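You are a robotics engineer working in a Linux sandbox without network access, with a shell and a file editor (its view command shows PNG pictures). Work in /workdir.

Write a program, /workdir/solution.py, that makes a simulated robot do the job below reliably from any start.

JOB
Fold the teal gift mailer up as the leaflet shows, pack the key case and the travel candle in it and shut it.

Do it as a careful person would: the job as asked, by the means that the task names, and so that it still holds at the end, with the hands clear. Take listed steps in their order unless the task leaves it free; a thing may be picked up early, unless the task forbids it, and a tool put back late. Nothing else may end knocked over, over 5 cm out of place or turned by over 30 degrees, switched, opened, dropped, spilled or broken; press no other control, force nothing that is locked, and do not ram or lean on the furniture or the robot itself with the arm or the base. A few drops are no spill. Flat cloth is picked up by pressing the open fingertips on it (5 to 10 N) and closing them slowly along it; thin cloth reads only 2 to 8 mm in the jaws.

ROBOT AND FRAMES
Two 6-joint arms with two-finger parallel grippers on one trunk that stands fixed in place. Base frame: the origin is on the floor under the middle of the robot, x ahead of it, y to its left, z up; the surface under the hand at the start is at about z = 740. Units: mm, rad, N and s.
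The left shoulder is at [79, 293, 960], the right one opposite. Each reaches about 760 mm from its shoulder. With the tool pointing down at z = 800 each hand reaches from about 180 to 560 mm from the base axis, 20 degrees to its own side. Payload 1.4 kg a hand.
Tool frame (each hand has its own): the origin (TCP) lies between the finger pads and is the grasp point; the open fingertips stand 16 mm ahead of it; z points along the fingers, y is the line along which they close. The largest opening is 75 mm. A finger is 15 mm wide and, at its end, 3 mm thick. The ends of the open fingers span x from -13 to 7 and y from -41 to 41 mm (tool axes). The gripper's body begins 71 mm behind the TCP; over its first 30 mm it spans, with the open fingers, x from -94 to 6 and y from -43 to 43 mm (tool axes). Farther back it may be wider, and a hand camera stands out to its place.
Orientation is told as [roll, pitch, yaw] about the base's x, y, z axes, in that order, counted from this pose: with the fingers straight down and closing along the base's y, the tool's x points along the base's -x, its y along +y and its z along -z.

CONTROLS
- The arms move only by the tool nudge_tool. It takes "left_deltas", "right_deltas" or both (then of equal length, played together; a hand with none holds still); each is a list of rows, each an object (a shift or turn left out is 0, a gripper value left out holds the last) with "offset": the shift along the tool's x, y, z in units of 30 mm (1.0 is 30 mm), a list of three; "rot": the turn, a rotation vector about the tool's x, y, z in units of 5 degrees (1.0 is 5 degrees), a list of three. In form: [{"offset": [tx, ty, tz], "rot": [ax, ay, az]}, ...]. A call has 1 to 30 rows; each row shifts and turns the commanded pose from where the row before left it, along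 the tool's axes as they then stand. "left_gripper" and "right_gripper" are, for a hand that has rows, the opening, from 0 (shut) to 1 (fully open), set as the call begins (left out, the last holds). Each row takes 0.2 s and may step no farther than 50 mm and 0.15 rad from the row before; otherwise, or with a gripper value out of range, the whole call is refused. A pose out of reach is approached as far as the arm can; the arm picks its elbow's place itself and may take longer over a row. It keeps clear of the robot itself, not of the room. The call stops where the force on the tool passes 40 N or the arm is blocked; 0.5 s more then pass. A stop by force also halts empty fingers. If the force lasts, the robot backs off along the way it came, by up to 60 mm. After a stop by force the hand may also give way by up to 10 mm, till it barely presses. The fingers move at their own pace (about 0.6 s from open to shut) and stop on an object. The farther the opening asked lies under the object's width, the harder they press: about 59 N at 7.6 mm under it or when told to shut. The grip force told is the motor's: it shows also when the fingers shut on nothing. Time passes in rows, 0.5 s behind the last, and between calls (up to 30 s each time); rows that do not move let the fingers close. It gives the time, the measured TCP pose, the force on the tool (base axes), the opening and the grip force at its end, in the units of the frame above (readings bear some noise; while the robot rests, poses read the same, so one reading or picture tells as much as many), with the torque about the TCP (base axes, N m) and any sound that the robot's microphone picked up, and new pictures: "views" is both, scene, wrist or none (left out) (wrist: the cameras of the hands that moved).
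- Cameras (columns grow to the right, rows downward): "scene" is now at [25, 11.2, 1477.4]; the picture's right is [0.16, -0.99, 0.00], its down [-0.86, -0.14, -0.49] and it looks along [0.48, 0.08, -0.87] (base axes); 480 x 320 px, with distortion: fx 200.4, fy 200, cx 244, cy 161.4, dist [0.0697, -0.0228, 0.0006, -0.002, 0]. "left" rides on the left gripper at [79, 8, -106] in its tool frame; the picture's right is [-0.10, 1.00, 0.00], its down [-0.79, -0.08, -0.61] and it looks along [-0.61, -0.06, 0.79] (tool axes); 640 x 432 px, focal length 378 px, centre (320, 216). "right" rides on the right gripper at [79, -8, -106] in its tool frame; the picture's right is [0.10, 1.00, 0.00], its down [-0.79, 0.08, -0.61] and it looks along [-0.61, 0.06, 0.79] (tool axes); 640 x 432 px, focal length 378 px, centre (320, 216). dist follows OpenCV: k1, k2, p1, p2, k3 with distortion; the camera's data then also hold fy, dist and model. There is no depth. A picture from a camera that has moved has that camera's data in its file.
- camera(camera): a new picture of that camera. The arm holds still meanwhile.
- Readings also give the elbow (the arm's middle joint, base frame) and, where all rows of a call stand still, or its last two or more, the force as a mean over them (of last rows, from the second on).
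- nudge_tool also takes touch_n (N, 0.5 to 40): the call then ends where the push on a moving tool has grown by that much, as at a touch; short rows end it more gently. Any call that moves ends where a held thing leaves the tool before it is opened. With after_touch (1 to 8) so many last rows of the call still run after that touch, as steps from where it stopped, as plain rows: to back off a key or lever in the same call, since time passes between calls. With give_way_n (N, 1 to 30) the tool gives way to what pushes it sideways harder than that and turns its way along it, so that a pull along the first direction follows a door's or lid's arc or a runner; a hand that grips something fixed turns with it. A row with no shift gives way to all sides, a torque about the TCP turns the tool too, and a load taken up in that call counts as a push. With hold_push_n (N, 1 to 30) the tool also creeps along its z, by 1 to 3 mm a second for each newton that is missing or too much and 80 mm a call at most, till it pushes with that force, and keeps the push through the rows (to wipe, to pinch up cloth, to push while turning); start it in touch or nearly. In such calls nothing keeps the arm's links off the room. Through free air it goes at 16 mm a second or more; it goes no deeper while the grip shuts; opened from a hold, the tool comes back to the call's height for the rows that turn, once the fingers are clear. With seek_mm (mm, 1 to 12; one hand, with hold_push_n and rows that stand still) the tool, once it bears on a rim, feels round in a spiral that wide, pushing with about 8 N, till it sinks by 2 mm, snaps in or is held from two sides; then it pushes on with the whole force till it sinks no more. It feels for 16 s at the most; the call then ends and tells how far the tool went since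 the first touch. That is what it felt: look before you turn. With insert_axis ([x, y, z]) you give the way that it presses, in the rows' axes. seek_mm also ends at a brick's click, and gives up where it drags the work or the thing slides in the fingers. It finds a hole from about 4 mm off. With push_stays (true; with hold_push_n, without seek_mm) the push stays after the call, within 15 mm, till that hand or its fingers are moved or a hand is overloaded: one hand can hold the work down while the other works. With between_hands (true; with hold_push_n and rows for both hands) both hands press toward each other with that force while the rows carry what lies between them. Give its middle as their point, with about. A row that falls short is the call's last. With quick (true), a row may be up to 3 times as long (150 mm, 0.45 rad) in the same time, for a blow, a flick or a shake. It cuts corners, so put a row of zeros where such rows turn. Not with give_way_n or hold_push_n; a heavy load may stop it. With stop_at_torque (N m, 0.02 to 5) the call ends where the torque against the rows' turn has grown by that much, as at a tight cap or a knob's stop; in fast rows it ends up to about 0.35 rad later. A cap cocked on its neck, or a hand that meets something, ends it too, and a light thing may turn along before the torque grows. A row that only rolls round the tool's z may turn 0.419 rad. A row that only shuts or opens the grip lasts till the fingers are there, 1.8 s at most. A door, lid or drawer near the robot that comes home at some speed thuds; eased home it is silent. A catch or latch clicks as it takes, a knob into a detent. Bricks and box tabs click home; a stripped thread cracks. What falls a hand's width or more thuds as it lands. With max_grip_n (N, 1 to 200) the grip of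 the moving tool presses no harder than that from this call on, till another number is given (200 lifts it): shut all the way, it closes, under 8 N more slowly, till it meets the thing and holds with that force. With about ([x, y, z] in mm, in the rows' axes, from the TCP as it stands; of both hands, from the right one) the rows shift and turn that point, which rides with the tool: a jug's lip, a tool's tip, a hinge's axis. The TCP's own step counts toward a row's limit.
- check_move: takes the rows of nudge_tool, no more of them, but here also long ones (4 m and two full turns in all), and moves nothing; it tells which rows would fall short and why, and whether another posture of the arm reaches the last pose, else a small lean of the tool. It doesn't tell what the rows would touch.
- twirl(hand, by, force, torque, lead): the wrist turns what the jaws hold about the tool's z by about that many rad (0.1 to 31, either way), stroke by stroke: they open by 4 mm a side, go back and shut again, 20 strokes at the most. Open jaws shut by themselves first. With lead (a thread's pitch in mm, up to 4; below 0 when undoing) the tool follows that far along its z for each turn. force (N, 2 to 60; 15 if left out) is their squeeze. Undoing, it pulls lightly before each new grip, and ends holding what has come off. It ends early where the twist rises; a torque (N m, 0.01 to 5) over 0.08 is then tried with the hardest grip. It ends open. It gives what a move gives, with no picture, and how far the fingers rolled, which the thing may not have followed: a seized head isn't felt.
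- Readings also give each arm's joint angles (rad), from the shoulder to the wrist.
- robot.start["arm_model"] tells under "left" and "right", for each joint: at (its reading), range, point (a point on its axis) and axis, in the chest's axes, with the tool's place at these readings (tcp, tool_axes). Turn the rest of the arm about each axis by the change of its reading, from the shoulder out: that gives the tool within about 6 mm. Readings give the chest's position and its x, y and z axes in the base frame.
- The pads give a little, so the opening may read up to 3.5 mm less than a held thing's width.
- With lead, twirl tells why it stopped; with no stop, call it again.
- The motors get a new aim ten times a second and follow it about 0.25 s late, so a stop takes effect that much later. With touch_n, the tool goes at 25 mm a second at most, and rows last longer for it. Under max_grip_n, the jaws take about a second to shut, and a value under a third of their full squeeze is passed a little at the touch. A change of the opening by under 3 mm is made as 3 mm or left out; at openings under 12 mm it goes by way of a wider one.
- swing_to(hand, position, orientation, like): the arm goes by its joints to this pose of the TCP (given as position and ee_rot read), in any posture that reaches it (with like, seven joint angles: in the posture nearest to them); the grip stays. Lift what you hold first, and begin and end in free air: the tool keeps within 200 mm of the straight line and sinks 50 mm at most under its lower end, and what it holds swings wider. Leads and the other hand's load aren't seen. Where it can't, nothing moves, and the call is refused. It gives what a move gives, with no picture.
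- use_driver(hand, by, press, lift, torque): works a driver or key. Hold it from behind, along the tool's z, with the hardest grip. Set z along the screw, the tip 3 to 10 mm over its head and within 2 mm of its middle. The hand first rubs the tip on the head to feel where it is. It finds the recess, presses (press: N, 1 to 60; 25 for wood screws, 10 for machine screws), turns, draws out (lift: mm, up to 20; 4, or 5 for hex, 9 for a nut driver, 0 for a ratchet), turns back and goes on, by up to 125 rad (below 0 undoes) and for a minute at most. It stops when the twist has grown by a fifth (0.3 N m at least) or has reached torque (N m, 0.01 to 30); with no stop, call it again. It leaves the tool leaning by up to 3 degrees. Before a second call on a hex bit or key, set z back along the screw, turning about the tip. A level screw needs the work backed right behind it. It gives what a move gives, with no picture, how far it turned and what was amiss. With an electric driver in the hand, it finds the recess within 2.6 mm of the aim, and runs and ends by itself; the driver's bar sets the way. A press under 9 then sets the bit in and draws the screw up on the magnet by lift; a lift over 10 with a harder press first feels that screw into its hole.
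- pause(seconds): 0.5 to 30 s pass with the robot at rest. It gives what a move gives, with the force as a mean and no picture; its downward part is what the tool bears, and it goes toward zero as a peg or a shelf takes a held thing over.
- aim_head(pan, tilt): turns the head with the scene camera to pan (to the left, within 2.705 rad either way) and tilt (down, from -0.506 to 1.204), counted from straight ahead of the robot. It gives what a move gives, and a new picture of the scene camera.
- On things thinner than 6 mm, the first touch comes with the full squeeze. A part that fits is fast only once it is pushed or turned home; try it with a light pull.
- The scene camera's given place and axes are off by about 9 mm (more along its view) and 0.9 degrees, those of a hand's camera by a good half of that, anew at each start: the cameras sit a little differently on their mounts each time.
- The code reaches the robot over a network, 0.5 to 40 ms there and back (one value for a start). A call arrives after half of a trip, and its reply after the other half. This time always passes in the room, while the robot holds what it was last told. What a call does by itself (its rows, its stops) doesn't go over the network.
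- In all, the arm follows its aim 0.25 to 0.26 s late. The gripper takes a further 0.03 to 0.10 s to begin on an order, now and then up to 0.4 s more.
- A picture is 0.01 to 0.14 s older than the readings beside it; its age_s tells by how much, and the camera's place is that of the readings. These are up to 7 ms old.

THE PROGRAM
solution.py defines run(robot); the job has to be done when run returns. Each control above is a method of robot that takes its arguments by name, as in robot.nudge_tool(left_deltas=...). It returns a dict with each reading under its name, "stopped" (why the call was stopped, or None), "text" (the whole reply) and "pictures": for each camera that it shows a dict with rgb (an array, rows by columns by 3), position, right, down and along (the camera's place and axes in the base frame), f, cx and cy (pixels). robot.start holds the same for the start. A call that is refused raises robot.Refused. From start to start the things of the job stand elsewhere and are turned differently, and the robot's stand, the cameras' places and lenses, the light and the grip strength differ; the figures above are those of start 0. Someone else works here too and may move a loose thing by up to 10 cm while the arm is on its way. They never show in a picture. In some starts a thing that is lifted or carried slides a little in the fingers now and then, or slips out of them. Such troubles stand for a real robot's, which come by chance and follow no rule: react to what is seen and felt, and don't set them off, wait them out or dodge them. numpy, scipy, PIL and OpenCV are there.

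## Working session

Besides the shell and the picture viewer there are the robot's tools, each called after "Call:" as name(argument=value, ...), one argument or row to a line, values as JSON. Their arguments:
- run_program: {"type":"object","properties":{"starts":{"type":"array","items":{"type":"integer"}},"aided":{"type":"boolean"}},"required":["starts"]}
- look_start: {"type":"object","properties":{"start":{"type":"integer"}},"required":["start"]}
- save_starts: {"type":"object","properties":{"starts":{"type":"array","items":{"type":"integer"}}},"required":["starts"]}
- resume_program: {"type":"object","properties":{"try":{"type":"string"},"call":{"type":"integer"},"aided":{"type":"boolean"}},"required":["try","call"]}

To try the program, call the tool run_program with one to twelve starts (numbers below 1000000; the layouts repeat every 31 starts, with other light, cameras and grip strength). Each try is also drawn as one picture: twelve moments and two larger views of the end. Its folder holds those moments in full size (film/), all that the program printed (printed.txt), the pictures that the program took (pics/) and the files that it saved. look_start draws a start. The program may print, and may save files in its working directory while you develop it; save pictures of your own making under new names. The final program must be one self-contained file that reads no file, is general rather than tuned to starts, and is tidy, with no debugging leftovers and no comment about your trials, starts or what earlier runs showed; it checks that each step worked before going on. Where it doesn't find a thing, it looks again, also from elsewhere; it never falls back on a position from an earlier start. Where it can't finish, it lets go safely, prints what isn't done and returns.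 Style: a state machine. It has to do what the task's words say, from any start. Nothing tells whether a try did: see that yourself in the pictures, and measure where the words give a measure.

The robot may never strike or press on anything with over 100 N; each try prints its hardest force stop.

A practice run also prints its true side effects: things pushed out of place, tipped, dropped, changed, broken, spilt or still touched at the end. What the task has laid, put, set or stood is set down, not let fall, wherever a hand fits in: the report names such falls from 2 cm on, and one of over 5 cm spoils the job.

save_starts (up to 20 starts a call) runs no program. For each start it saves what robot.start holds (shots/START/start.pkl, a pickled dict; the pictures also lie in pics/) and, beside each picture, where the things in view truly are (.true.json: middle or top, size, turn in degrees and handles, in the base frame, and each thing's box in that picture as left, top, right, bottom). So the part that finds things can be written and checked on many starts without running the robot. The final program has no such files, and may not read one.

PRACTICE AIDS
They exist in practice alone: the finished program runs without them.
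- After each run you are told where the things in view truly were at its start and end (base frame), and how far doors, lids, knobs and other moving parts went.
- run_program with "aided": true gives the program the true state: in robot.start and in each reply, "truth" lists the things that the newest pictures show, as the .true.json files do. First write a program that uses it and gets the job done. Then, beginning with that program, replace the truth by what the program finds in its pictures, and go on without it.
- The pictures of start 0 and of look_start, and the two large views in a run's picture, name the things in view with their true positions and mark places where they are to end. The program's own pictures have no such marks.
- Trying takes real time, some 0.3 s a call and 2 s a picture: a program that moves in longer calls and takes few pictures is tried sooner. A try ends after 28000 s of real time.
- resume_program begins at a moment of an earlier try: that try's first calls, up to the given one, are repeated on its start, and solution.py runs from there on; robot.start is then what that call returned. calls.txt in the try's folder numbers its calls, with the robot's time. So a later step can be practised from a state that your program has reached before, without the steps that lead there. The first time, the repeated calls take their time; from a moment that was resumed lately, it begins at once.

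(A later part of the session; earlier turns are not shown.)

View /workdir/runs/005_start7/film/11_14s.png

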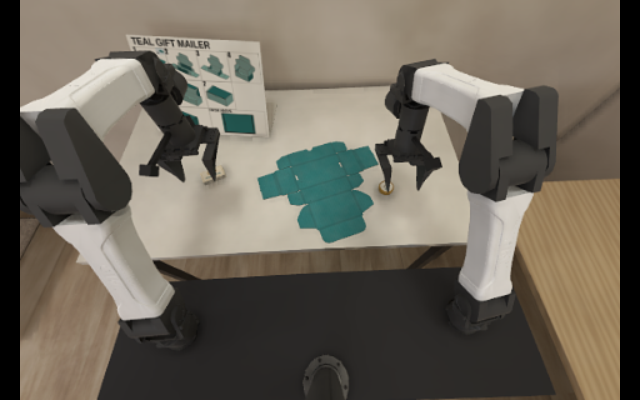

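```bash
cd /workdir; cat > dev/kin.py <<'E'
import numpy as np, pickle
from scipy.spatial.transform import Rotation as Rot
np.set_printoptions(precision=2,suppress=True,linewidth=160)
def fk(m,q):
    R=np.eye(3);t=np.zeros(3)
    for i in range(7):
        a=np.array(m['axis'][i]);p=np.array(m['point'][i])
        Ri=Rot.from_rotvec(a*(q[i]-m['at'][i])).as_matrix()
        t=t+R@(p-Ri@p);R=R@Ri
    return R,t
if __name__=='__main__':
  for s in [0,1,7]:
    d=pickle.load(open(f'shots/{s}/start.pkl','rb'))
    for h in ['left','right']:
        m=d['arm_model'][h]
        q=[0,0,0,np.pi/2,np.pi/2,np.pi/2,0]
        print(h)
        for i in range(7):
            qq=list(q[:i])+list(m['at'][i:])
            R,t=fk(m,qq);print(' ',R@m['point'][i]+t,R@m['axis'][i])
        R,t=fk(m,q);print(R@m['tcp']+t,(R@np.array(m['tool_axes']).T).ravel())
E
python3 dev/kin.py | head -18
```

```text
left
  [ 60.  300.  -40.9] [ 0.  0. -1.]
  [ 80.06 299.94   0.  ] [0. 1. 0.]
  [ 80.06 299.94   0.  ] [0. 0. 0.]
  [ 79.97 300.   264.01] [ 0.  1. -0.]
  [324.92 299.96 324.03] [ 0.  1. -0.]
  [364.47 299.99 250.03] [ 1. -0.  0.]
  [325.01 299.99 214.72] [-0. -0.  1.]
[281.02 299.95  83.67] [-1. -0.  0.  0.  1.  0. -0.  0. -1.]
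right
  [  60.  -300.   -40.9] [0. 0. 1.]
  [  79.99 -299.94    0.  ] [-0.  1.  0.]
  [  79.99 -299.94    0.  ] [0. 0. 0.]
  [  80. -300.  264.] [-0.  1. -0.]
  [ 325.03 -299.99  324.  ] [-0.  1.  0.]
  [ 364.54 -300.    249.98] [-1. -0. -0.]
  [ 324.99 -300.    214.7 ] [ 0.  0. -1.]
[ 281.04 -299.99   83.7 ] [-1.  0.  0. -0.  1.  0.  0.  0. -1.]
```

```bash
cd /workdir; cat > dev/core.py <<'E'
import numpy as np, cv2, pickle
from scipy.spatial.transform import Rotation as Rot
np.set_printoptions(precision=1,suppress=True,linewidth=160)
R0=np.diag([-1.,1.,-1.])
def rpy2R(r): return Rot.from_euler('xyz',r).as_matrix()@R0
def R2rpy(R): return Rot.from_matrix(R@R0).as_euler('xyz')
def Rx(a): return Rot.from_rotvec([np.radians(a),0,0]).as_matrix()
def Ry(a): return Rot.from_rotvec([0,np.radians(a),0]).as_matrix()
def Rz(a): return Rot.from_rotvec([0,0,np.radians(a)]).as_matrix()
def V(*a): return np.array(a,float)
SIDE={'left':1,'right':-1}
QLO=V(-2.583,-1.535,0,0.035,-1.535,0.035,-2.059);QHI=V(3.019,2.059,0,3.054,1.535,3.106,2.059)
def ik(h,p,R):
    s=SIDE[h];W=p-44*R[:,0]-166.3*R[:,2]-V(60,300*s,960)
    al=np.arctan2(W[1],W[0]);u=V(np.cos(al),np.sin(al),0);n=V(-u[1],u[0],0);z=R[:,2]
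    be=np.arcsin(np.clip(z@n,-1,1));ph=np.arctan2(-z[2],z@u)
    r=W@u-20-74*np.cos(ph);e=W[2]+74*np.sin(ph);L1,L2=264,np.hypot(245,60);D=np.hypot(r,e)
    c=(L1*L1+L2*L2-D*D)/(2*L1*L2)
    if abs(c)>1:return None
    q2=np.pi/2-np.arctan2(e,r)-np.arccos((L1*L1+D*D-L2*L2)/(2*L1*D))
    q4=np.pi-np.arccos(c)+np.arctan2(60,245)
    q5=ph-q2-q4+np.pi/2
    x0=-np.sin(ph)*u-np.cos(ph)*V(0,0,1)
    ro=np.arctan2(np.cross(x0,R[:,0])@z,x0@R[:,0])
    return V(-s*al,q2,0,q4,q5,np.pi/2+s*be,-s*ro)
def margin(h,p,R):
    q=ik(h,p,R)
    if q is None:return -1.
    m=np.minimum(q-QLO,QHI-q);m[2]=9;m[3]=min(m[3],q[3]-0.45)
    return m.min()
class Bot:
    def __init__(s,robot):
        s.r=robot; s.last=dict(robot.start); s.log=[]; s.pics=[]
        s.cmd={h:s.pose(h) for h in SIDE}
    def pose(s,h): return np.array(s.last[h+'_position'],float),rpy2R(s.last[h+'_ee_rot'])
    def keep(s,r):
        s.last={**s.last,**r}
        s.log.append({k:v for k,v in r.items() if k!='pictures'})
        for c,p in (r.get('pictures') or {}).items():
            s.pics.append(dict(p,cam=c,state={k:v for k,v in s.last.items() if k not in('pictures','arm_model','text')}))
        return r
    def rows(s,p0,R0_,p1,R1,step=40,rstep=0.14,n=None):
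        rv=Rot.from_matrix(R0_.T@R1).as_rotvec()
        if n is None: n=max(1,int(np.ceil(np.linalg.norm(p1-p0)/step)),int(np.ceil(np.linalg.norm(rv)/rstep)))
        out=[];R=R0_
        for i in range(n):
            out.append({'offset':list(R.T@(p1-p0)/n/30),'rot':list(np.degrees(rv)/n/5)})
            R=R@Rot.from_rotvec(rv/n).as_matrix()
        return out
    def go(s,h,p,R=None,step=40,g=None,quiet=False,**kw):
        p0,Ra=s.cmd[h];p=np.array(p,float)
        if R is None:R=Ra
        if margin(h,p,R)<0: print('UNREACH',h,p,ik(h,p,R))
        rows=s.rows(p0,Ra,p,R,step)
        if g is not None: kw[h+'_gripper']=g
        for i in range(0,len(rows),30):
            r=s.keep(s.r.nudge_tool(**{h+'_deltas':rows[i:i+30]},**kw))
        p1,Rb=s.pose(h);s.cmd[h]=(p,R)
        if not quiet:print(h,'go',p,'err',p1-p,'rot',np.degrees(Rot.from_matrix(Rb@R.T).as_rotvec()),'F',r[h+'_contact_force'],r['stopped'] or '')
        return r
    def pic(s,c):
        s.keep(s.r.camera(camera=c)); return s.pics[-1]
    def save(s): pickle.dump((s.log,s.pics),open('log.pkl','wb'))
E
cat > /tmp/q.py <<'E'
import sys;sys.path.insert(0,'dev')
from core import *
np.set_printoptions(precision=3)
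L=pickle.load(open('runs/005_start7/log.pkl','rb'))
for l in [L[0],L[4],L[-3]]:
  for h in SIDE:
    print(ik(h,V(*l[h+'_position']),rpy2R(l[h+'_ee_rot']))-l[h+'_joint angles'])
for z in [780,820,860,900]:
  for pit in [0,15,30,40]:
    print(z,pit,[(x,round(margin('right',V(x,-60,z),Rz(30)@Ry(pit)@R0),2)) for x in range(300,560,50)])
E
python3 /tmp/q.py | sed 's/np.float64//g'
```

```text
[ 0.    -0.001  0.     0.001 -0.001  0.001 -0.001]
[ 0.001  0.     0.    -0.    -0.001  0.001 -0.   ]
[-0.     0.     0.    -0.     0.002 -0.002 -0.   ]
[ 0.001  0.     0.    -0.    -0.001  0.001 -0.   ]
[-0.001  0.001  0.    -0.001 -0.    -0.001 -0.002]
[-0.001  0.     0.    -0.    -0.    -0.001  0.001]
780 0 [(300, (0.84)), (350, (0.74)), (400, (0.62)), (450, (0.43)), (500, -1.0), (550, -1.0)]
780 15 [(300, (0.48)), (350, (0.33)), (400, (0.1)), (450, -1.0), (500, -1.0), (550, -1.0)]
780 30 [(300, (0.09)), (350, (-0.22)), (400, -1.0), (450, -1.0), (500, -1.0), (550, -1.0)]
780 40 [(300, (-0.22)), (350, -1.0), (400, -1.0), (450, -1.0), (500, -1.0), (550, -1.0)]
820 0 [(300, (0.71)), (350, (0.62)), (400, (0.5)), (450, (0.31)), (500, -1.0), (550, -1.0)]
820 15 [(300, (0.36)), (350, (0.22)), (400, (-0.02)), (450, -1.0), (500, -1.0), (550, -1.0)]
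820 30 [(300, (-0.0)), (350, (-0.34)), (400, -1.0), (450, -1.0), (500, -1.0), (550, -1.0)]
820 40 [(300, (-0.29)), (350, -1.0), (400, -1.0), (450, -1.0), (500, -1.0), (550, -1.0)]
860 0 [(300, (0.57)), (350, (0.49)), (400, (0.37)), (450, (0.16)), (500, -1.0), (550, -1.0)]
860 15 [(300, (0.24)), (350, (0.1)), (400, (-0.22)), (450, -1.0), (500, -1.0), (550, -1.0)]
860 30 [(300, (-0.12)), (350, -1.0), (400, -1.0), (450, -1.0), (500, -1.0), (550, -1.0)]
860 40 [(300, (-0.4)), (350, -1.0), (400, -1.0), (450, -1.0), (500, -1.0), (550, -1.0)]
900 0 [(300, (0.43)), (350, (0.35)), (400, (0.23)), (450, (-0.07)), (500, -1.0), (550, -1.0)]
900 15 [(300, (0.1)), (350, (-0.05)), (400, -1.0), (450, -1.0), (500, -1.0), (550, -1.0)]
900 30 [(300, (-0.25)), (350, -1.0), (400, -1.0), (450, -1.0), (500, -1.0), (550, -1.0)]
900 40 [(300, (-0.56)), (350, -1.0), (400, -1.0), (450, -1.0), (500, -1.0), (550, -1.0)]
```

```bash
cd /workdir; cat dev/core.py > solution.py; cat >> solution.py <<'E'
def run(robot):
    b=Bot(robot)
    b.go('right',[330,-130,900],Rz(30)@R0); b.pic('right')
    b.go('right',[370,-170,830],Rz(20)@Ry(10)@R0); b.pic('right')
    b.go('right',[370,-40,830],Rz(20)@Ry(10)@R0); b.pic('right')
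    b.go('right',[480,-170,830],Rz(20)@R0); b.pic('right')
    b.go('right',[540,-120,830],Rz(20)@Ry(-15)@R0); b.pic('right')
    b.go('right',[400,-400,800],R0); b.pic('right')
    for g in [0.66,0.33,0]:
        b.go('right',[400,-400,800],R0,g=g);b.go('right',[400,-400,800],R0); b.pic('right')
    # look at right gripper with left camera
    b.go('right',[400,-100,830],R0)
    Rl=Rz(-90)@Ry(-35)@R0
    b.go('left',[400,200,900],R0)
    b.go('left',[420,60,870],Rl); b.pic('left')
    b.go('right',[400,-100,830],Rz(90)@R0); b.pic('left')
    b.go('right',[400,-100,830],Rz(90)@R0,g=1);b.go('right',[400,-100,830]); b.pic('left')
    b.go('right',[400,-100,830],Rz(-80)@R0); b.pic('left')
    b.go('right',[400,-100,830],Rz(-80)@R0,g=0);b.go('right',[400,-100,830]); b.pic('left')
    b.pic('scene')
    b.save()
E
```

```text
(no output)
```

Call:
run_program(
  starts=[11],
  aided=true,
)

```text
start 11: the program ran to its end; ended at 35 s after 36 calls; force stops 0; side effects: none; picture: runs/006_start11/film.png
truly, at the start (base frame, mm): teal gift mailer middle [430.0, -62.0, 741.0], turned -91.0 degrees; key case middle [496.0, 262.0, 748.0], turned -178.0 degrees; teal gift mailer inside top [434.0, -62.0, 743.0], turned -91.0 degrees; travel candle middle [567.0, -264.0, 749.0], turned -3.0 degrees; teal gift mailer right inner wall middle [425.0, -245.0, 741.0], turned to -0.0 degrees (shut 90.0, open 0.0); teal gift mailer right wall top middle [426.0, -213.0, 741.0], turned to -0.0 degrees (shut 90.0, open 0.0); teal gift mailer right front ear middle [348.0, -167.0, 741.0], turned to -0.0 degrees (shut 90.0, open 0.0); teal gift mailer left inner wall middle [434.0, 121.0, 741.0], turned to -0.0 degrees (shut 90.0, open 0.0); teal gift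 mailer right outer wall middle [427.0, -180.0, 741.0], turned to -0.0 degrees (shut 90.0, open 0.0)
truly, at the end (base frame, mm): teal gift mailer middle [430.0, -62.0, 741.0], turned -91.0 degrees; key case middle [496.0, 262.0, 748.0], turned -178.0 degrees; teal gift mailer inside top [434.0, -62.0, 743.0], turned -91.0 degrees; travel candle middle [567.0, -264.0, 749.0], turned -3.0 degrees; teal gift mailer front wall middle [349.0, -60.0, 741.0], turned to 0.0 degrees (shut 90.0, open 0.0); teal gift mailer right outer wall middle [427.0, -180.0, 741.0], turned to -0.0 degrees (shut 90.0, open 0.0); teal gift mailer right front ear middle [348.0, -167.0, 741.0], turned to -0.0 degrees (shut 90.0, open 0.0); teal gift mailer left outer wall middle [433.0, 56.0, 741.0], turned to -0.0 degrees (shut 90.0, open 0.0); teal gift mailer left wall top middle [433.0, 89.0, 741.0], turned to -0.0 degrees (shut 90.0, open 0.0); teal gift mailer left inner wall middle [434.0, 121.0, 741.0], turned to -0.0 degrees (shut 90.0, open 0.0); teal gift mailer left front ear middle [353.0, 48.0, 741.0], turned to -0.0 degrees (shut 90.0, open 0.0); teal gift mailer right wall top middle [426.0, -213.0, 741.0], turned to -0.0 degrees (shut 90.0, open 0.0); teal gift mailer back wall middle [511.0, -64.0, 741.0], turned to -0.0 degrees (shut 90.0, open 0.0); teal gift mailer right back ear middle [507.0, -171.0, 741.0], turned to 0.0 degrees (shut 90.0, open 0.0); teal gift mailer left back ear middle [512.0, 44.0, 741.0], turned to 0.0 degrees (shut 90.0, open 0.0); teal gift mailer right inner wall middle [425.0, -245.0, 741.0], turned to -0.0 degrees (shut 90.0, open 0.0)
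truly, parts that move: teal gift mailer right inner wall turns from 90 (shut) to 0 (open) degrees: -0 at the start, -0 to -0 on the way, -0 at the end; teal gift mailer right wall top turns from 90 (shut) to 0 (open) degrees: -0 at the start, -0 to -0 on the way, -0 at the end; teal gift mailer right front ear turns from 90 (shut) to 0 (open) degrees: -0 at the start, -0 to -0 on the way, -0 at the end; teal gift mailer left inner wall turns from 90 (shut) to 0 (open) degrees: -0 at the start, -0 to -0 on the way, -0 at the end; teal gift mailer right outer wall turns from 90 (shut) to 0 (open) degrees: -0 at the start, -0 to -0 on the way, -0 at the end; teal gift mailer front wall turns from 90 (shut) to 0 (open) degrees: 0 at the start, 0 to 0 on the way, 0 at the end; teal gift mailer left front ear turns from 90 (shut) to 0 (open) degrees: -0 at the start, -0 to -0 on the way, -0 at the end; teal gift mailer right back ear turns from 90 (shut) to 0 (open) degrees: 0 at the start, 0 to 0 on the way, 0 at the end
right go [ 330. -130.  900.] err [-2.5 -2.   0.8] rot [0.  0.3 0.1] F [-3.9, -2.5, -0.3] 
right go [ 370. -170.  830.] err [-1.   0.7  2.5] rot [ 0.  -0.3  0.4] F [-4.1, -0.6, 1.1] 
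right go [370. -40. 830.] err [ 1.5 -2.1  3.2] rot [ 0.2 -0.6  0.4] F [-8.1, -6.3, 0.3] 
right go [ 480. -170.  830.] err [-2.7  1.2 -0.8] rot [ 0.3  0.7 -0.3] F [-7.8, -2.1, -1.0] 
right go [ 540. -120.  830.] err [-2.2 -2.2  3.1] rot [ 0.2  0.2 -0. ] F [-0.8, 0.0, 0.5] 
right go [ 400. -400.  800.] err [-0.1  1.5 -3.3] rot [ 0.4 -0.  -0.3] F [3.2, -0.7, -0.8] 
right go [ 400. -400.  800.] err [-0.9  0.6 -3.3] rot [ 0.3  0.1 -0.3] F [1.8, 0.8, -1.3] 
right go [ 400. -400.  800.] err [-0.9  0.6 -3.3] rot [ 0.3  0.1 -0.3] F [3.7, -0.5, -1.2] 
right go [ 400. -400.  800.] err [-0.9  0.5 -3.3] rot [ 0.2  0.1 -0.2] F [2.3, 0.6, -0.5] 
right go [ 400. -400.  800.] err [-1.   0.5 -3.3] rot [ 0.2  0.1 -0.2] F [2.9, 0.7, -0.6] 
right go [ 400. -400.  800.] err [-1.7  0.  -3. ] rot [ 0.3  0.2 -0.4] F [1.1, -0.1, -0.8] 
right go [ 400. -400.  800.] err [-1.7  0.  -3. ] rot [ 0.3  0.2 -0.4] F [1.1, -0.4, -0.6] 
right go [ 400. -100.  830.] err [-1.9 -1.3  1.9] rot [ 0.8 -0.1  0.1] F [-2.1, -1.8, -0.4] 
left go [400. 200. 900.] err [-4.9  3.1  2.4] rot [-0.1  0.3 -0.2] F [-6.9, 2.1, -0.6] 
left go [420.  60. 870.] err [-1.1  4.6 -0.1] rot [0.7 0.2 0.9] F [-4.2, 1.5, -0.3] 
right go [ 400. -100.  830.] err [ 0.3 -1.6 -4.4] rot [-0.3  0.8 -0.7] F [3.8, 2.9, -0.5] 
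right go [ 400. -100.  830.] err [-0.5 -2.2 -4.2] rot [-0.3  0.7 -0.6] F [1.8, 1.2, -0.5] 
right go [ 400. -100.  830.] err [-0.5 -2.2 -4.2] rot [-0.3  0.7 -0.6] F [2.8, 1.8, -0.6] 
right go [ 400. -100.  830.] err [-0.8  0.1 -3.4] rot [-0.2  0.8  0.5] F [2.5, 0.9, 1.3] 
right go [ 400. -100.  830.] err [-1.2 -0.4 -3.2] rot [-0.2  0.7  0.3] F [1.6, 1.2, -0.6] 
right go [ 400. -100.  830.] err [-1.2 -0.4 -3.2] rot [-0.2  0.7  0.3] F [2.7, 1.5, -0.7]
```

```bash
cd /workdir; cat > dev/show.py <<'E'
import sys,glob,cv2,numpy as np,os
# usage: show.py RUN idx,idx.. [cols] [scale]   (indices into pics taken after the start; 'all')
run=sorted(glob.glob(f'runs/{sys.argv[1]}*'))[-1] if sys.argv[1]!='last' else sorted(glob.glob('runs/*'),key=lambda s:int(os.path.basename(s).split('_')[0]))[-1]
fs=sorted([f for f in glob.glob(run+'/pics/*.png') if not os.path.basename(f).startswith('000')],key=lambda f:(int(os.path.basename(f).split('_')[0]),f))
a=sys.argv[2]
idx=range(len(fs)) if a=='all' else (range(len(fs))[slice(*[int(x) if x else None for x in a.split(':')])] if ':' in a else [int(i) for i in a.split(',')])
cols=int(sys.argv[3]) if len(sys.argv)>3 else 2;sc=float(sys.argv[4]) if len(sys.argv)>4 else 1
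W,H=int(640*sc),int(432*sc);ims=[]
for i in idx:
    im=cv2.imread(fs[i])
    if 'scene' in fs[i]: pass
    im=cv2.resize(im,(W,H),interpolation=cv2.INTER_AREA if sc<1 and 'scene' not in fs[i] else cv2.INTER_CUBIC)
    im=(255*(im/255.)**0.75).astype('uint8')
    cv2.putText(im,f'{i}:'+os.path.basename(fs[i])[:-4],(3,14),0,0.5,(0,0,255),1);ims.append(im)
while len(ims)%cols:ims.append(np.zeros((H,W,3),'uint8'))
cv2.imwrite('v/a.png',np.vstack([np.hstack(ims[i:i+cols]) for i in range(0,len(ims),cols)]));print(run,len(fs))
E
python3 dev/show.py last 0,1,2,3,4,8; cp v/a.png v/b.png; python3 dev/show.py last 9:15
```

```text
runs/006_start11 15
runs/006_start11 15
```

View /workdir/v/b.png

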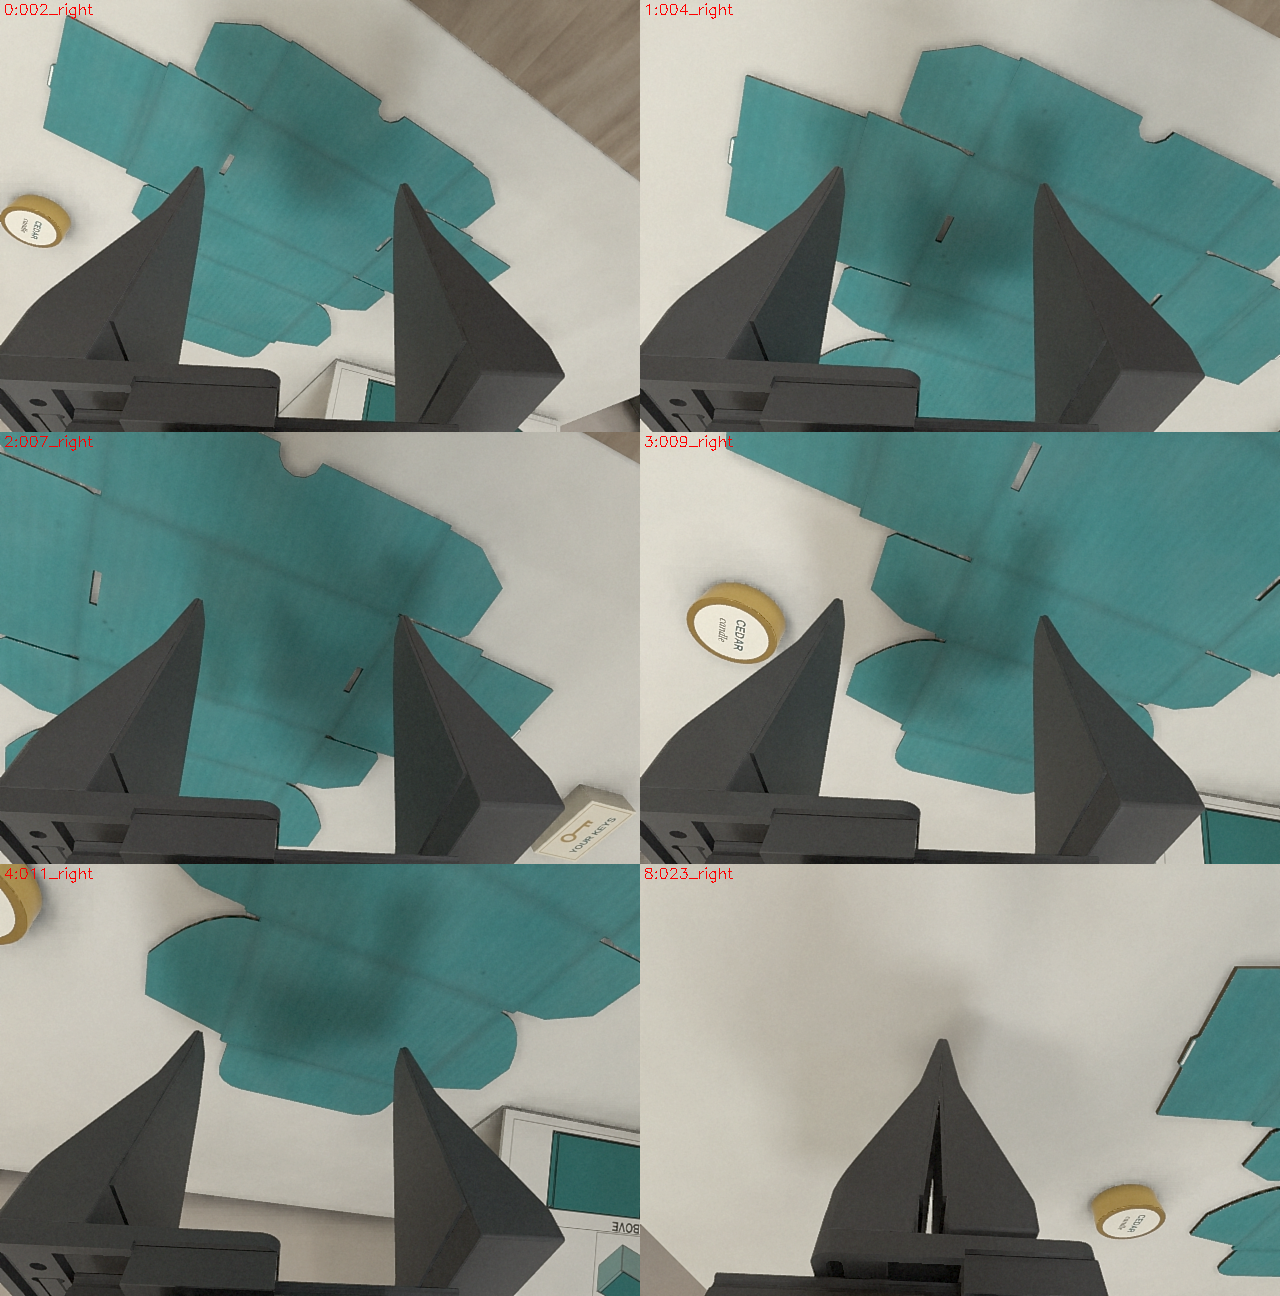

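View /workdir/v/a.png

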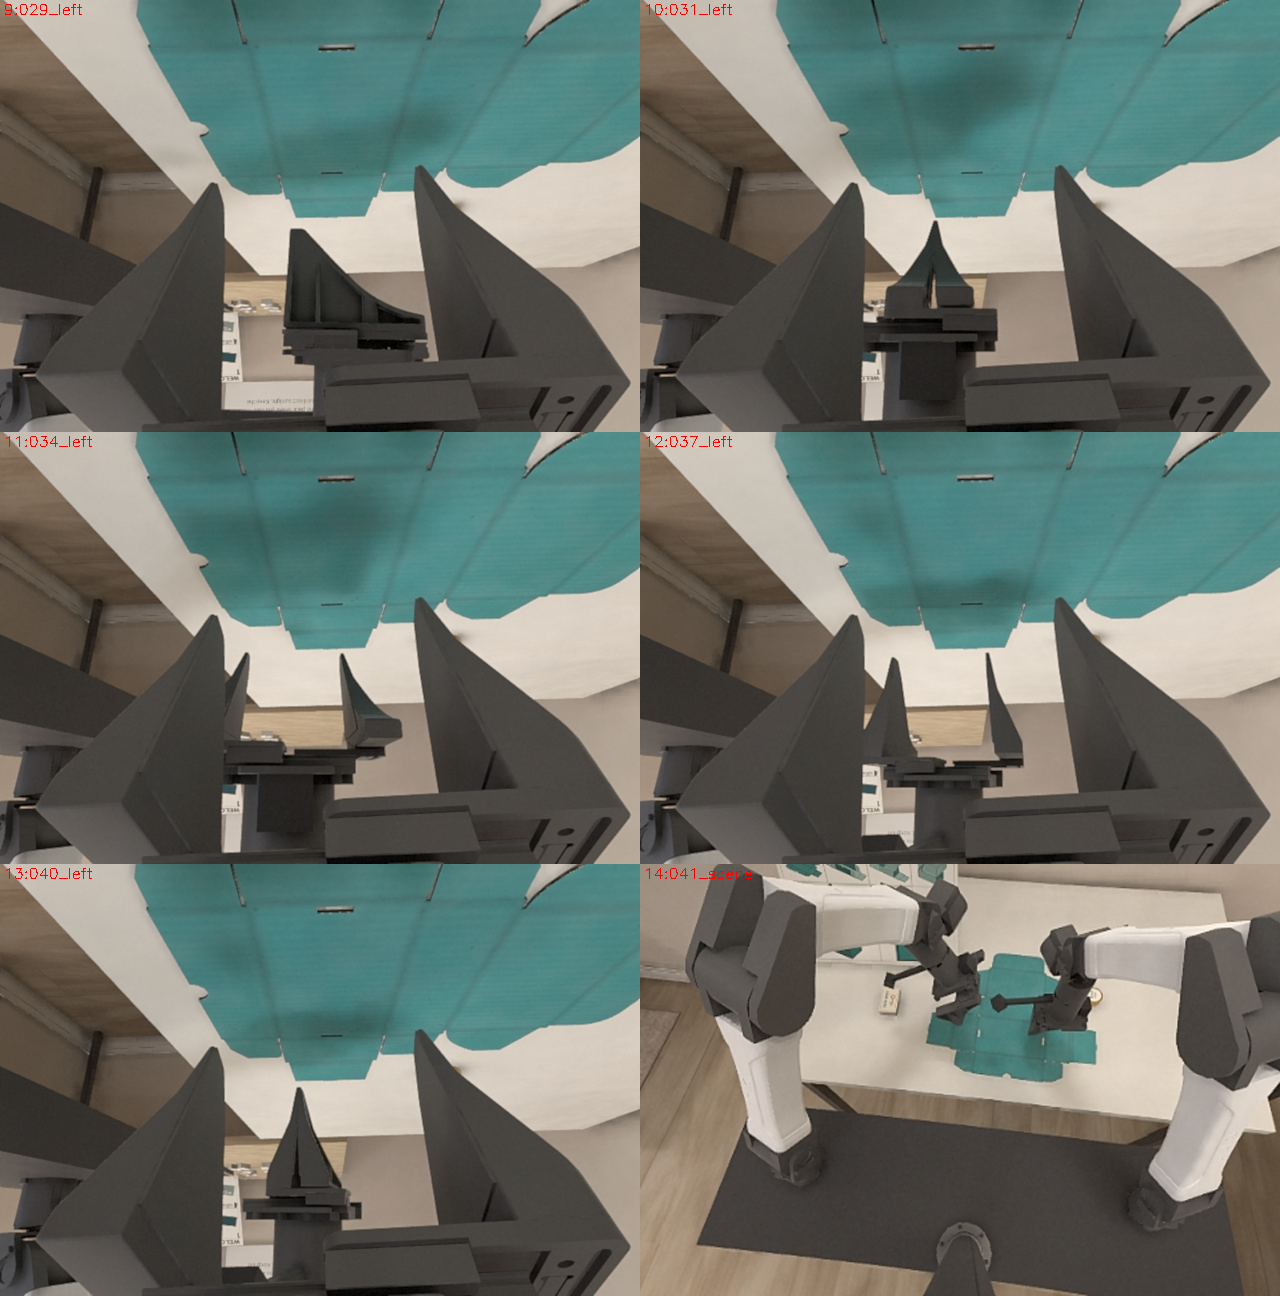

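```bash
cd /workdir; cat > /tmp/q.py <<'E'
import sys;sys.path.insert(0,'dev')
from core import *
import json,collections
np.set_printoptions(precision=2)
acc=collections.defaultdict(list)
for s in range(40):
    th={}
    for c in ['scene','left','right']:
        for t in json.load(open(f'shots/{s}/pics/000_{c}.true.json'))['things']: th[t['name']]=t
    m=th['teal gift mailer'];R=Rz(m['yaw']);c=V(*m['centre'])
    for n,t in th.items():
        if 'pivot' in t:
            for k in ['centre','pivot']: acc[n[17:],k].append(R.T@(V(*t[k])-c))
            acc[n[17:],'axis'].append(R.T@V(*t['axis']))
            if 'handles' in t:acc[n[17:],'h'].append(R.T@(V(*t['handles'][0])-c))
for n in sorted(set(k[0] for k in acc)):
    print(n,*[f"{k}={np.mean(acc[n,k],0)[:2]}" for k in ['pivot','centre','axis','h'] if (n,k) in acc])
L,P=pickle.load(open('runs/006_start11/log.pkl','rb'))
def rect(p,c,R,z,sc=3):
    xs=np.arange(-230,230,1/sc);ys=np.arange(280,-130,-1/sc);X,Y=np.meshgrid(xs,ys)
    W=np.stack([X,Y,0*X],-1)@R.T+V(c[0],c[1],z)-p['position']
    d=W@p['along'];u=p['cx']+p['f']*(W@p['right'])/d;v=p['cy']+p['f']*(W@p['down'])/d
    return cv2.remap(p['rgb'][:,:,::-1],u.astype('f4'),v.astype('f4'),cv2.INTER_CUBIC)
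ims=[rect(P[i],(430,-62),Rz(-91),742.5,1.5) for i in [0,1,3,4]]
cv2.imwrite('v/a.png',np.vstack([np.hstack(ims[:2]),np.hstack(ims[2:])]))
E
python3 /tmp/q.py
```

```text
back wall pivot=[-0.15 51.53] centre=[-0.11 81.15] axis=[ 1. -0.]
front wall pivot=[ -0.05 -51.49] centre=[  0.03 -80.62] axis=[-1.  0.]
left back ear pivot=[-85.    81.78] centre=[-107.54   79.56] axis=[-0.  1.] h=[-124.49   75.94]
left front ear pivot=[-84.99 -81.7 ] centre=[-107.58  -79.5 ] axis=[-0.  1.] h=[-124.44  -75.71]
left inner wall pivot=[-154.19    0.11] centre=[-182.94    0.16] axis=[0. 1.] h=[-204.24    0.24]
left lid wing pivot=[-76.94 158.85] centre=[-98.52 160.65] axis=[-0.  1.] h=[-119.07  170.9 ]
left outer wall pivot=[-88.42   0.07] centre=[-118.08   -0.  ] axis=[0. 1.]
left wall top pivot=[-147.49    0.14] centre=[-150.97    0.04] axis=[0. 1.]
lid pivot=[ -0.05 110.37] centre=[ -0.03 160.59] axis=[ 1. -0.]
right back ear pivot=[84.77 81.83] centre=[107.34  79.58] axis=[ 0. -1.] h=[124.42  75.8 ]
right front ear pivot=[ 85.07 -81.72] centre=[107.41 -79.24] axis=[ 0. -1.] h=[124.35 -75.53]
right inner wall pivot=[154.02   0.14] centre=[182.72   0.29] axis=[ 0. -1.] h=[204.1    0.31]
right lid wing pivot=[ 76.78 158.89] centre=[ 98.19 160.78] axis=[-0. -1.] h=[118.84 170.97]
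right outer wall pivot=[88.13  0.11] centre=[117.91   0.16] axis=[ 0. -1.]
right wall top pivot=[147.19   0.14] centre=[150.73   0.08] axis=[ 0. -1.]
tuck flap pivot=[  0.25 210.26] centre=[ -0.02 236.09] axis=[ 1. -0.] h=[  0.17 254.2 ]
```

View /workdir/v/a.png

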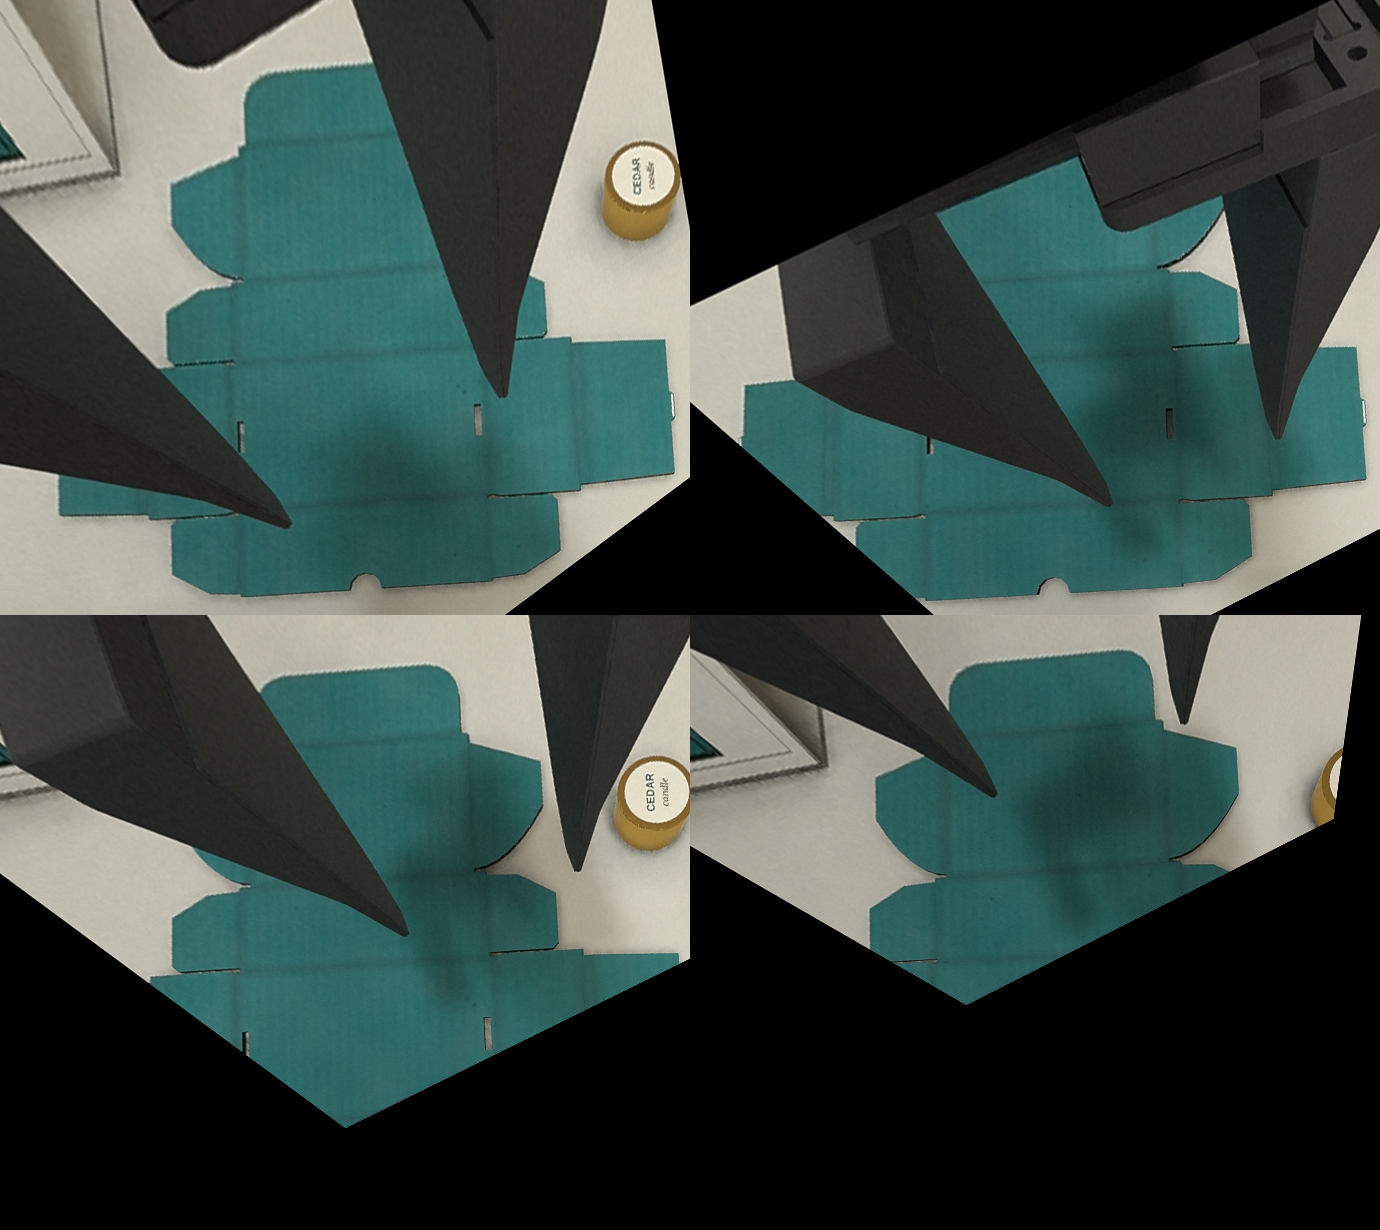

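```bash
cd /workdir; cat > dev/flatfit.py <<'E'
import sys;sys.path.insert(0,'dev')
from core import *
from scipy.optimize import least_squares
from scipy.ndimage import map_coordinates
half=[(0,-99),(8,-102),(11,-109.8),(85,-109.8),(85,-107),(104,-107),(130,-92),(130,-57),(127,-54),(88,-54),(88,-51.5),(147.4,-51.5),(147.4,-47),(211.5,-47),(211.5,47),(147.4,47),(147.4,51.5),(88,51.5),(88,54),(127,54),(130,57),(130,92),(104,107),(85,107),(85,110.4),(77,110.4),(77,113),(95,120),(112,138),(123,158),(123,186),(77,204),(77,210.3),(72,210.3),(72,244),(66,257),(54,262),(0,262)]
def outline(half): return np.array(half+[(-x,y) for x,y in half[-2:0:-1]],float)
def teal(rgb):
    a=rgb.astype('f4')+2;return (a[...,1]+a[...,2]-2*a[...,0])/(a.sum(-1))
def camR(p): return np.stack([p['right'],p['down'],p['along']],1)
def proj(X,C,R,p):
    Y=(X-C)@R;return Y[:,:2]/Y[:,2:]*p['f']+[p['cx'],p['cy']]
def fit(p,Rb,c,half):
    o=outline(half);pts=[];nr=[]
    for a,b in zip(o,np.roll(o,-1,0)):
        L=np.linalg.norm(b-a)
        if L<10:continue
        if abs(a[1]+b[1])/2<55 and abs(a[1]+b[1])/2>50 and abs(a[0]+b[0])/2<125:
            if abs(a[1])>53:continue
            a,b=[V(np.sign(q[0])*max(abs(q[0]),132),q[1]) for q in (a,b)];L=np.linalg.norm(b-a)
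        for t in np.arange(2,L-2,2.5):pts.append(a+(b-a)*t/L);nr.append(V(b[1]-a[1],a[0]-b[0])/L)
    X=np.c_[pts,np.zeros(len(pts))];N=np.c_[nr,np.zeros(len(pts))]
    C=Rb.T@(p['position']-c);R=Rb.T@camR(p);T=teal(p['rgb']);G=p['rgb'].astype('f4').mean(-1)
    for rad in [30,25,15,10,6,4,3,3]:
        u=proj(X,C,R,p);t=proj(X+np.cross([0,0,1],N),C,R,p)-u;n=np.c_[t[:,1],-t[:,0]];n/=np.linalg.norm(n,axis=1)[:,None]
        n*=np.sign(((proj(X+N,C,R,p)-u)*n).sum(1))[:,None]
        s=np.arange(-rad-3,rad+3.1,0.5);q=u[:,None]+n[:,None]*s[None,:,None]
        A=map_coordinates(T,[q[...,1],q[...,0]],order=1,cval=np.nan);B=map_coordinates(G,[q[...,1],q[...,0]],order=1,cval=np.nan)
        g=A[:,:-4]-A[:,4:];g=np.nan_to_num(g);k=g.argmax(1);i=np.arange(len(k))
        ok=(g[i,k]>0.15)&(k>3)&(k<len(s)-14)&(B[i,np.minimum(k+12,len(s)-1)]>90)
        tg=u+n*s[k+2][:,None]
        def f(x): return ((proj(X,C+x[:3],Rot.from_rotvec(x[3:]/100).as_matrix()@R,p)-tg)*n).sum(1)[ok]
        r=least_squares(lambda x:np.r_[f(x),x/50],np.zeros(6),loss='cauchy',f_scale=rad/4);x=r.x
        C=C+x[:3];R=Rot.from_rotvec(x[3:]/100).as_matrix()@R
    print(ok.sum(),np.median(abs(f(x*0))).round(2),'dC',Rb@C+c-p['position'],'drot',np.degrees(Rot.from_matrix(Rb@R@camR(p).T).as_rotvec()))
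    return C,R
def rect(p,C,R,box,sc):
    xs=np.arange(box[0],box[1],1/sc);ys=np.arange(box[3],box[2],-1/sc);X,Y=np.meshgrid(xs,ys)
    u=proj(np.stack([X,Y,0*X],-1).reshape(-1,3),C,R,p).reshape(*X.shape,2).astype('f4')
    return cv2.remap(p['rgb'][:,:,::-1],u[...,0],u[...,1],cv2.INTER_CUBIC)
if __name__=='__main__':
    L,P=pickle.load(open('runs/006_start11/log.pkl','rb'))
    ims=[]
    for i,box in [(1,(50,220,-120,15)),(3,(40,210,10,145)),(4,(-20,150,135,270)),(2,(-150,20,-120,15))]:
        C,R=fit(P[i],Rz(-91),V(430,-62,742.6),half);sc=4
        im=rect(P[i],C,R,box,sc);im=(255*(im/255.)**0.75).astype('uint8')
        for x in range(box[0],box[1],10):
            cv2.putText(im,str(x),((x-box[0])*sc,10),0,0.35,(0,0,255))
            for y in range(-120,280,10): cv2.circle(im,((x-box[0])*sc,(box[3]-y)*sc),1,(0,255,255),-1)
        for y in range(-120,280,10):cv2.putText(im,str(y),(0,(box[3]-y)*sc),0,0.35,(0,0,255))
        o=(outline(half)-[box[0],box[3]])*[sc,-sc]
        for q in o:cv2.circle(im,tuple(np.round(q).astype(int)),2,(0,0,255),-1)
        ims.append(im)
    cv2.imwrite('v/a.png',np.vstack([np.hstack(ims[:2]),np.hstack(ims[2:])]))
E
python3 dev/flatfit.py
```

```text
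99 0.21 dC [-9.7 16.6  2.8] drot [-0.2 -2.  -3.6]
99 0.11 dC [-11.5  15.7  -4.4] drot [ 0.5 -2.7 -3.5]
78 0.23 dC [-12.7  17.5  -4. ] drot [ 1.1 -2.4 -3.8]
98 0.07 dC [-10.2   3.   -3.5] drot [ 1.9 -2.  -2.8]
```

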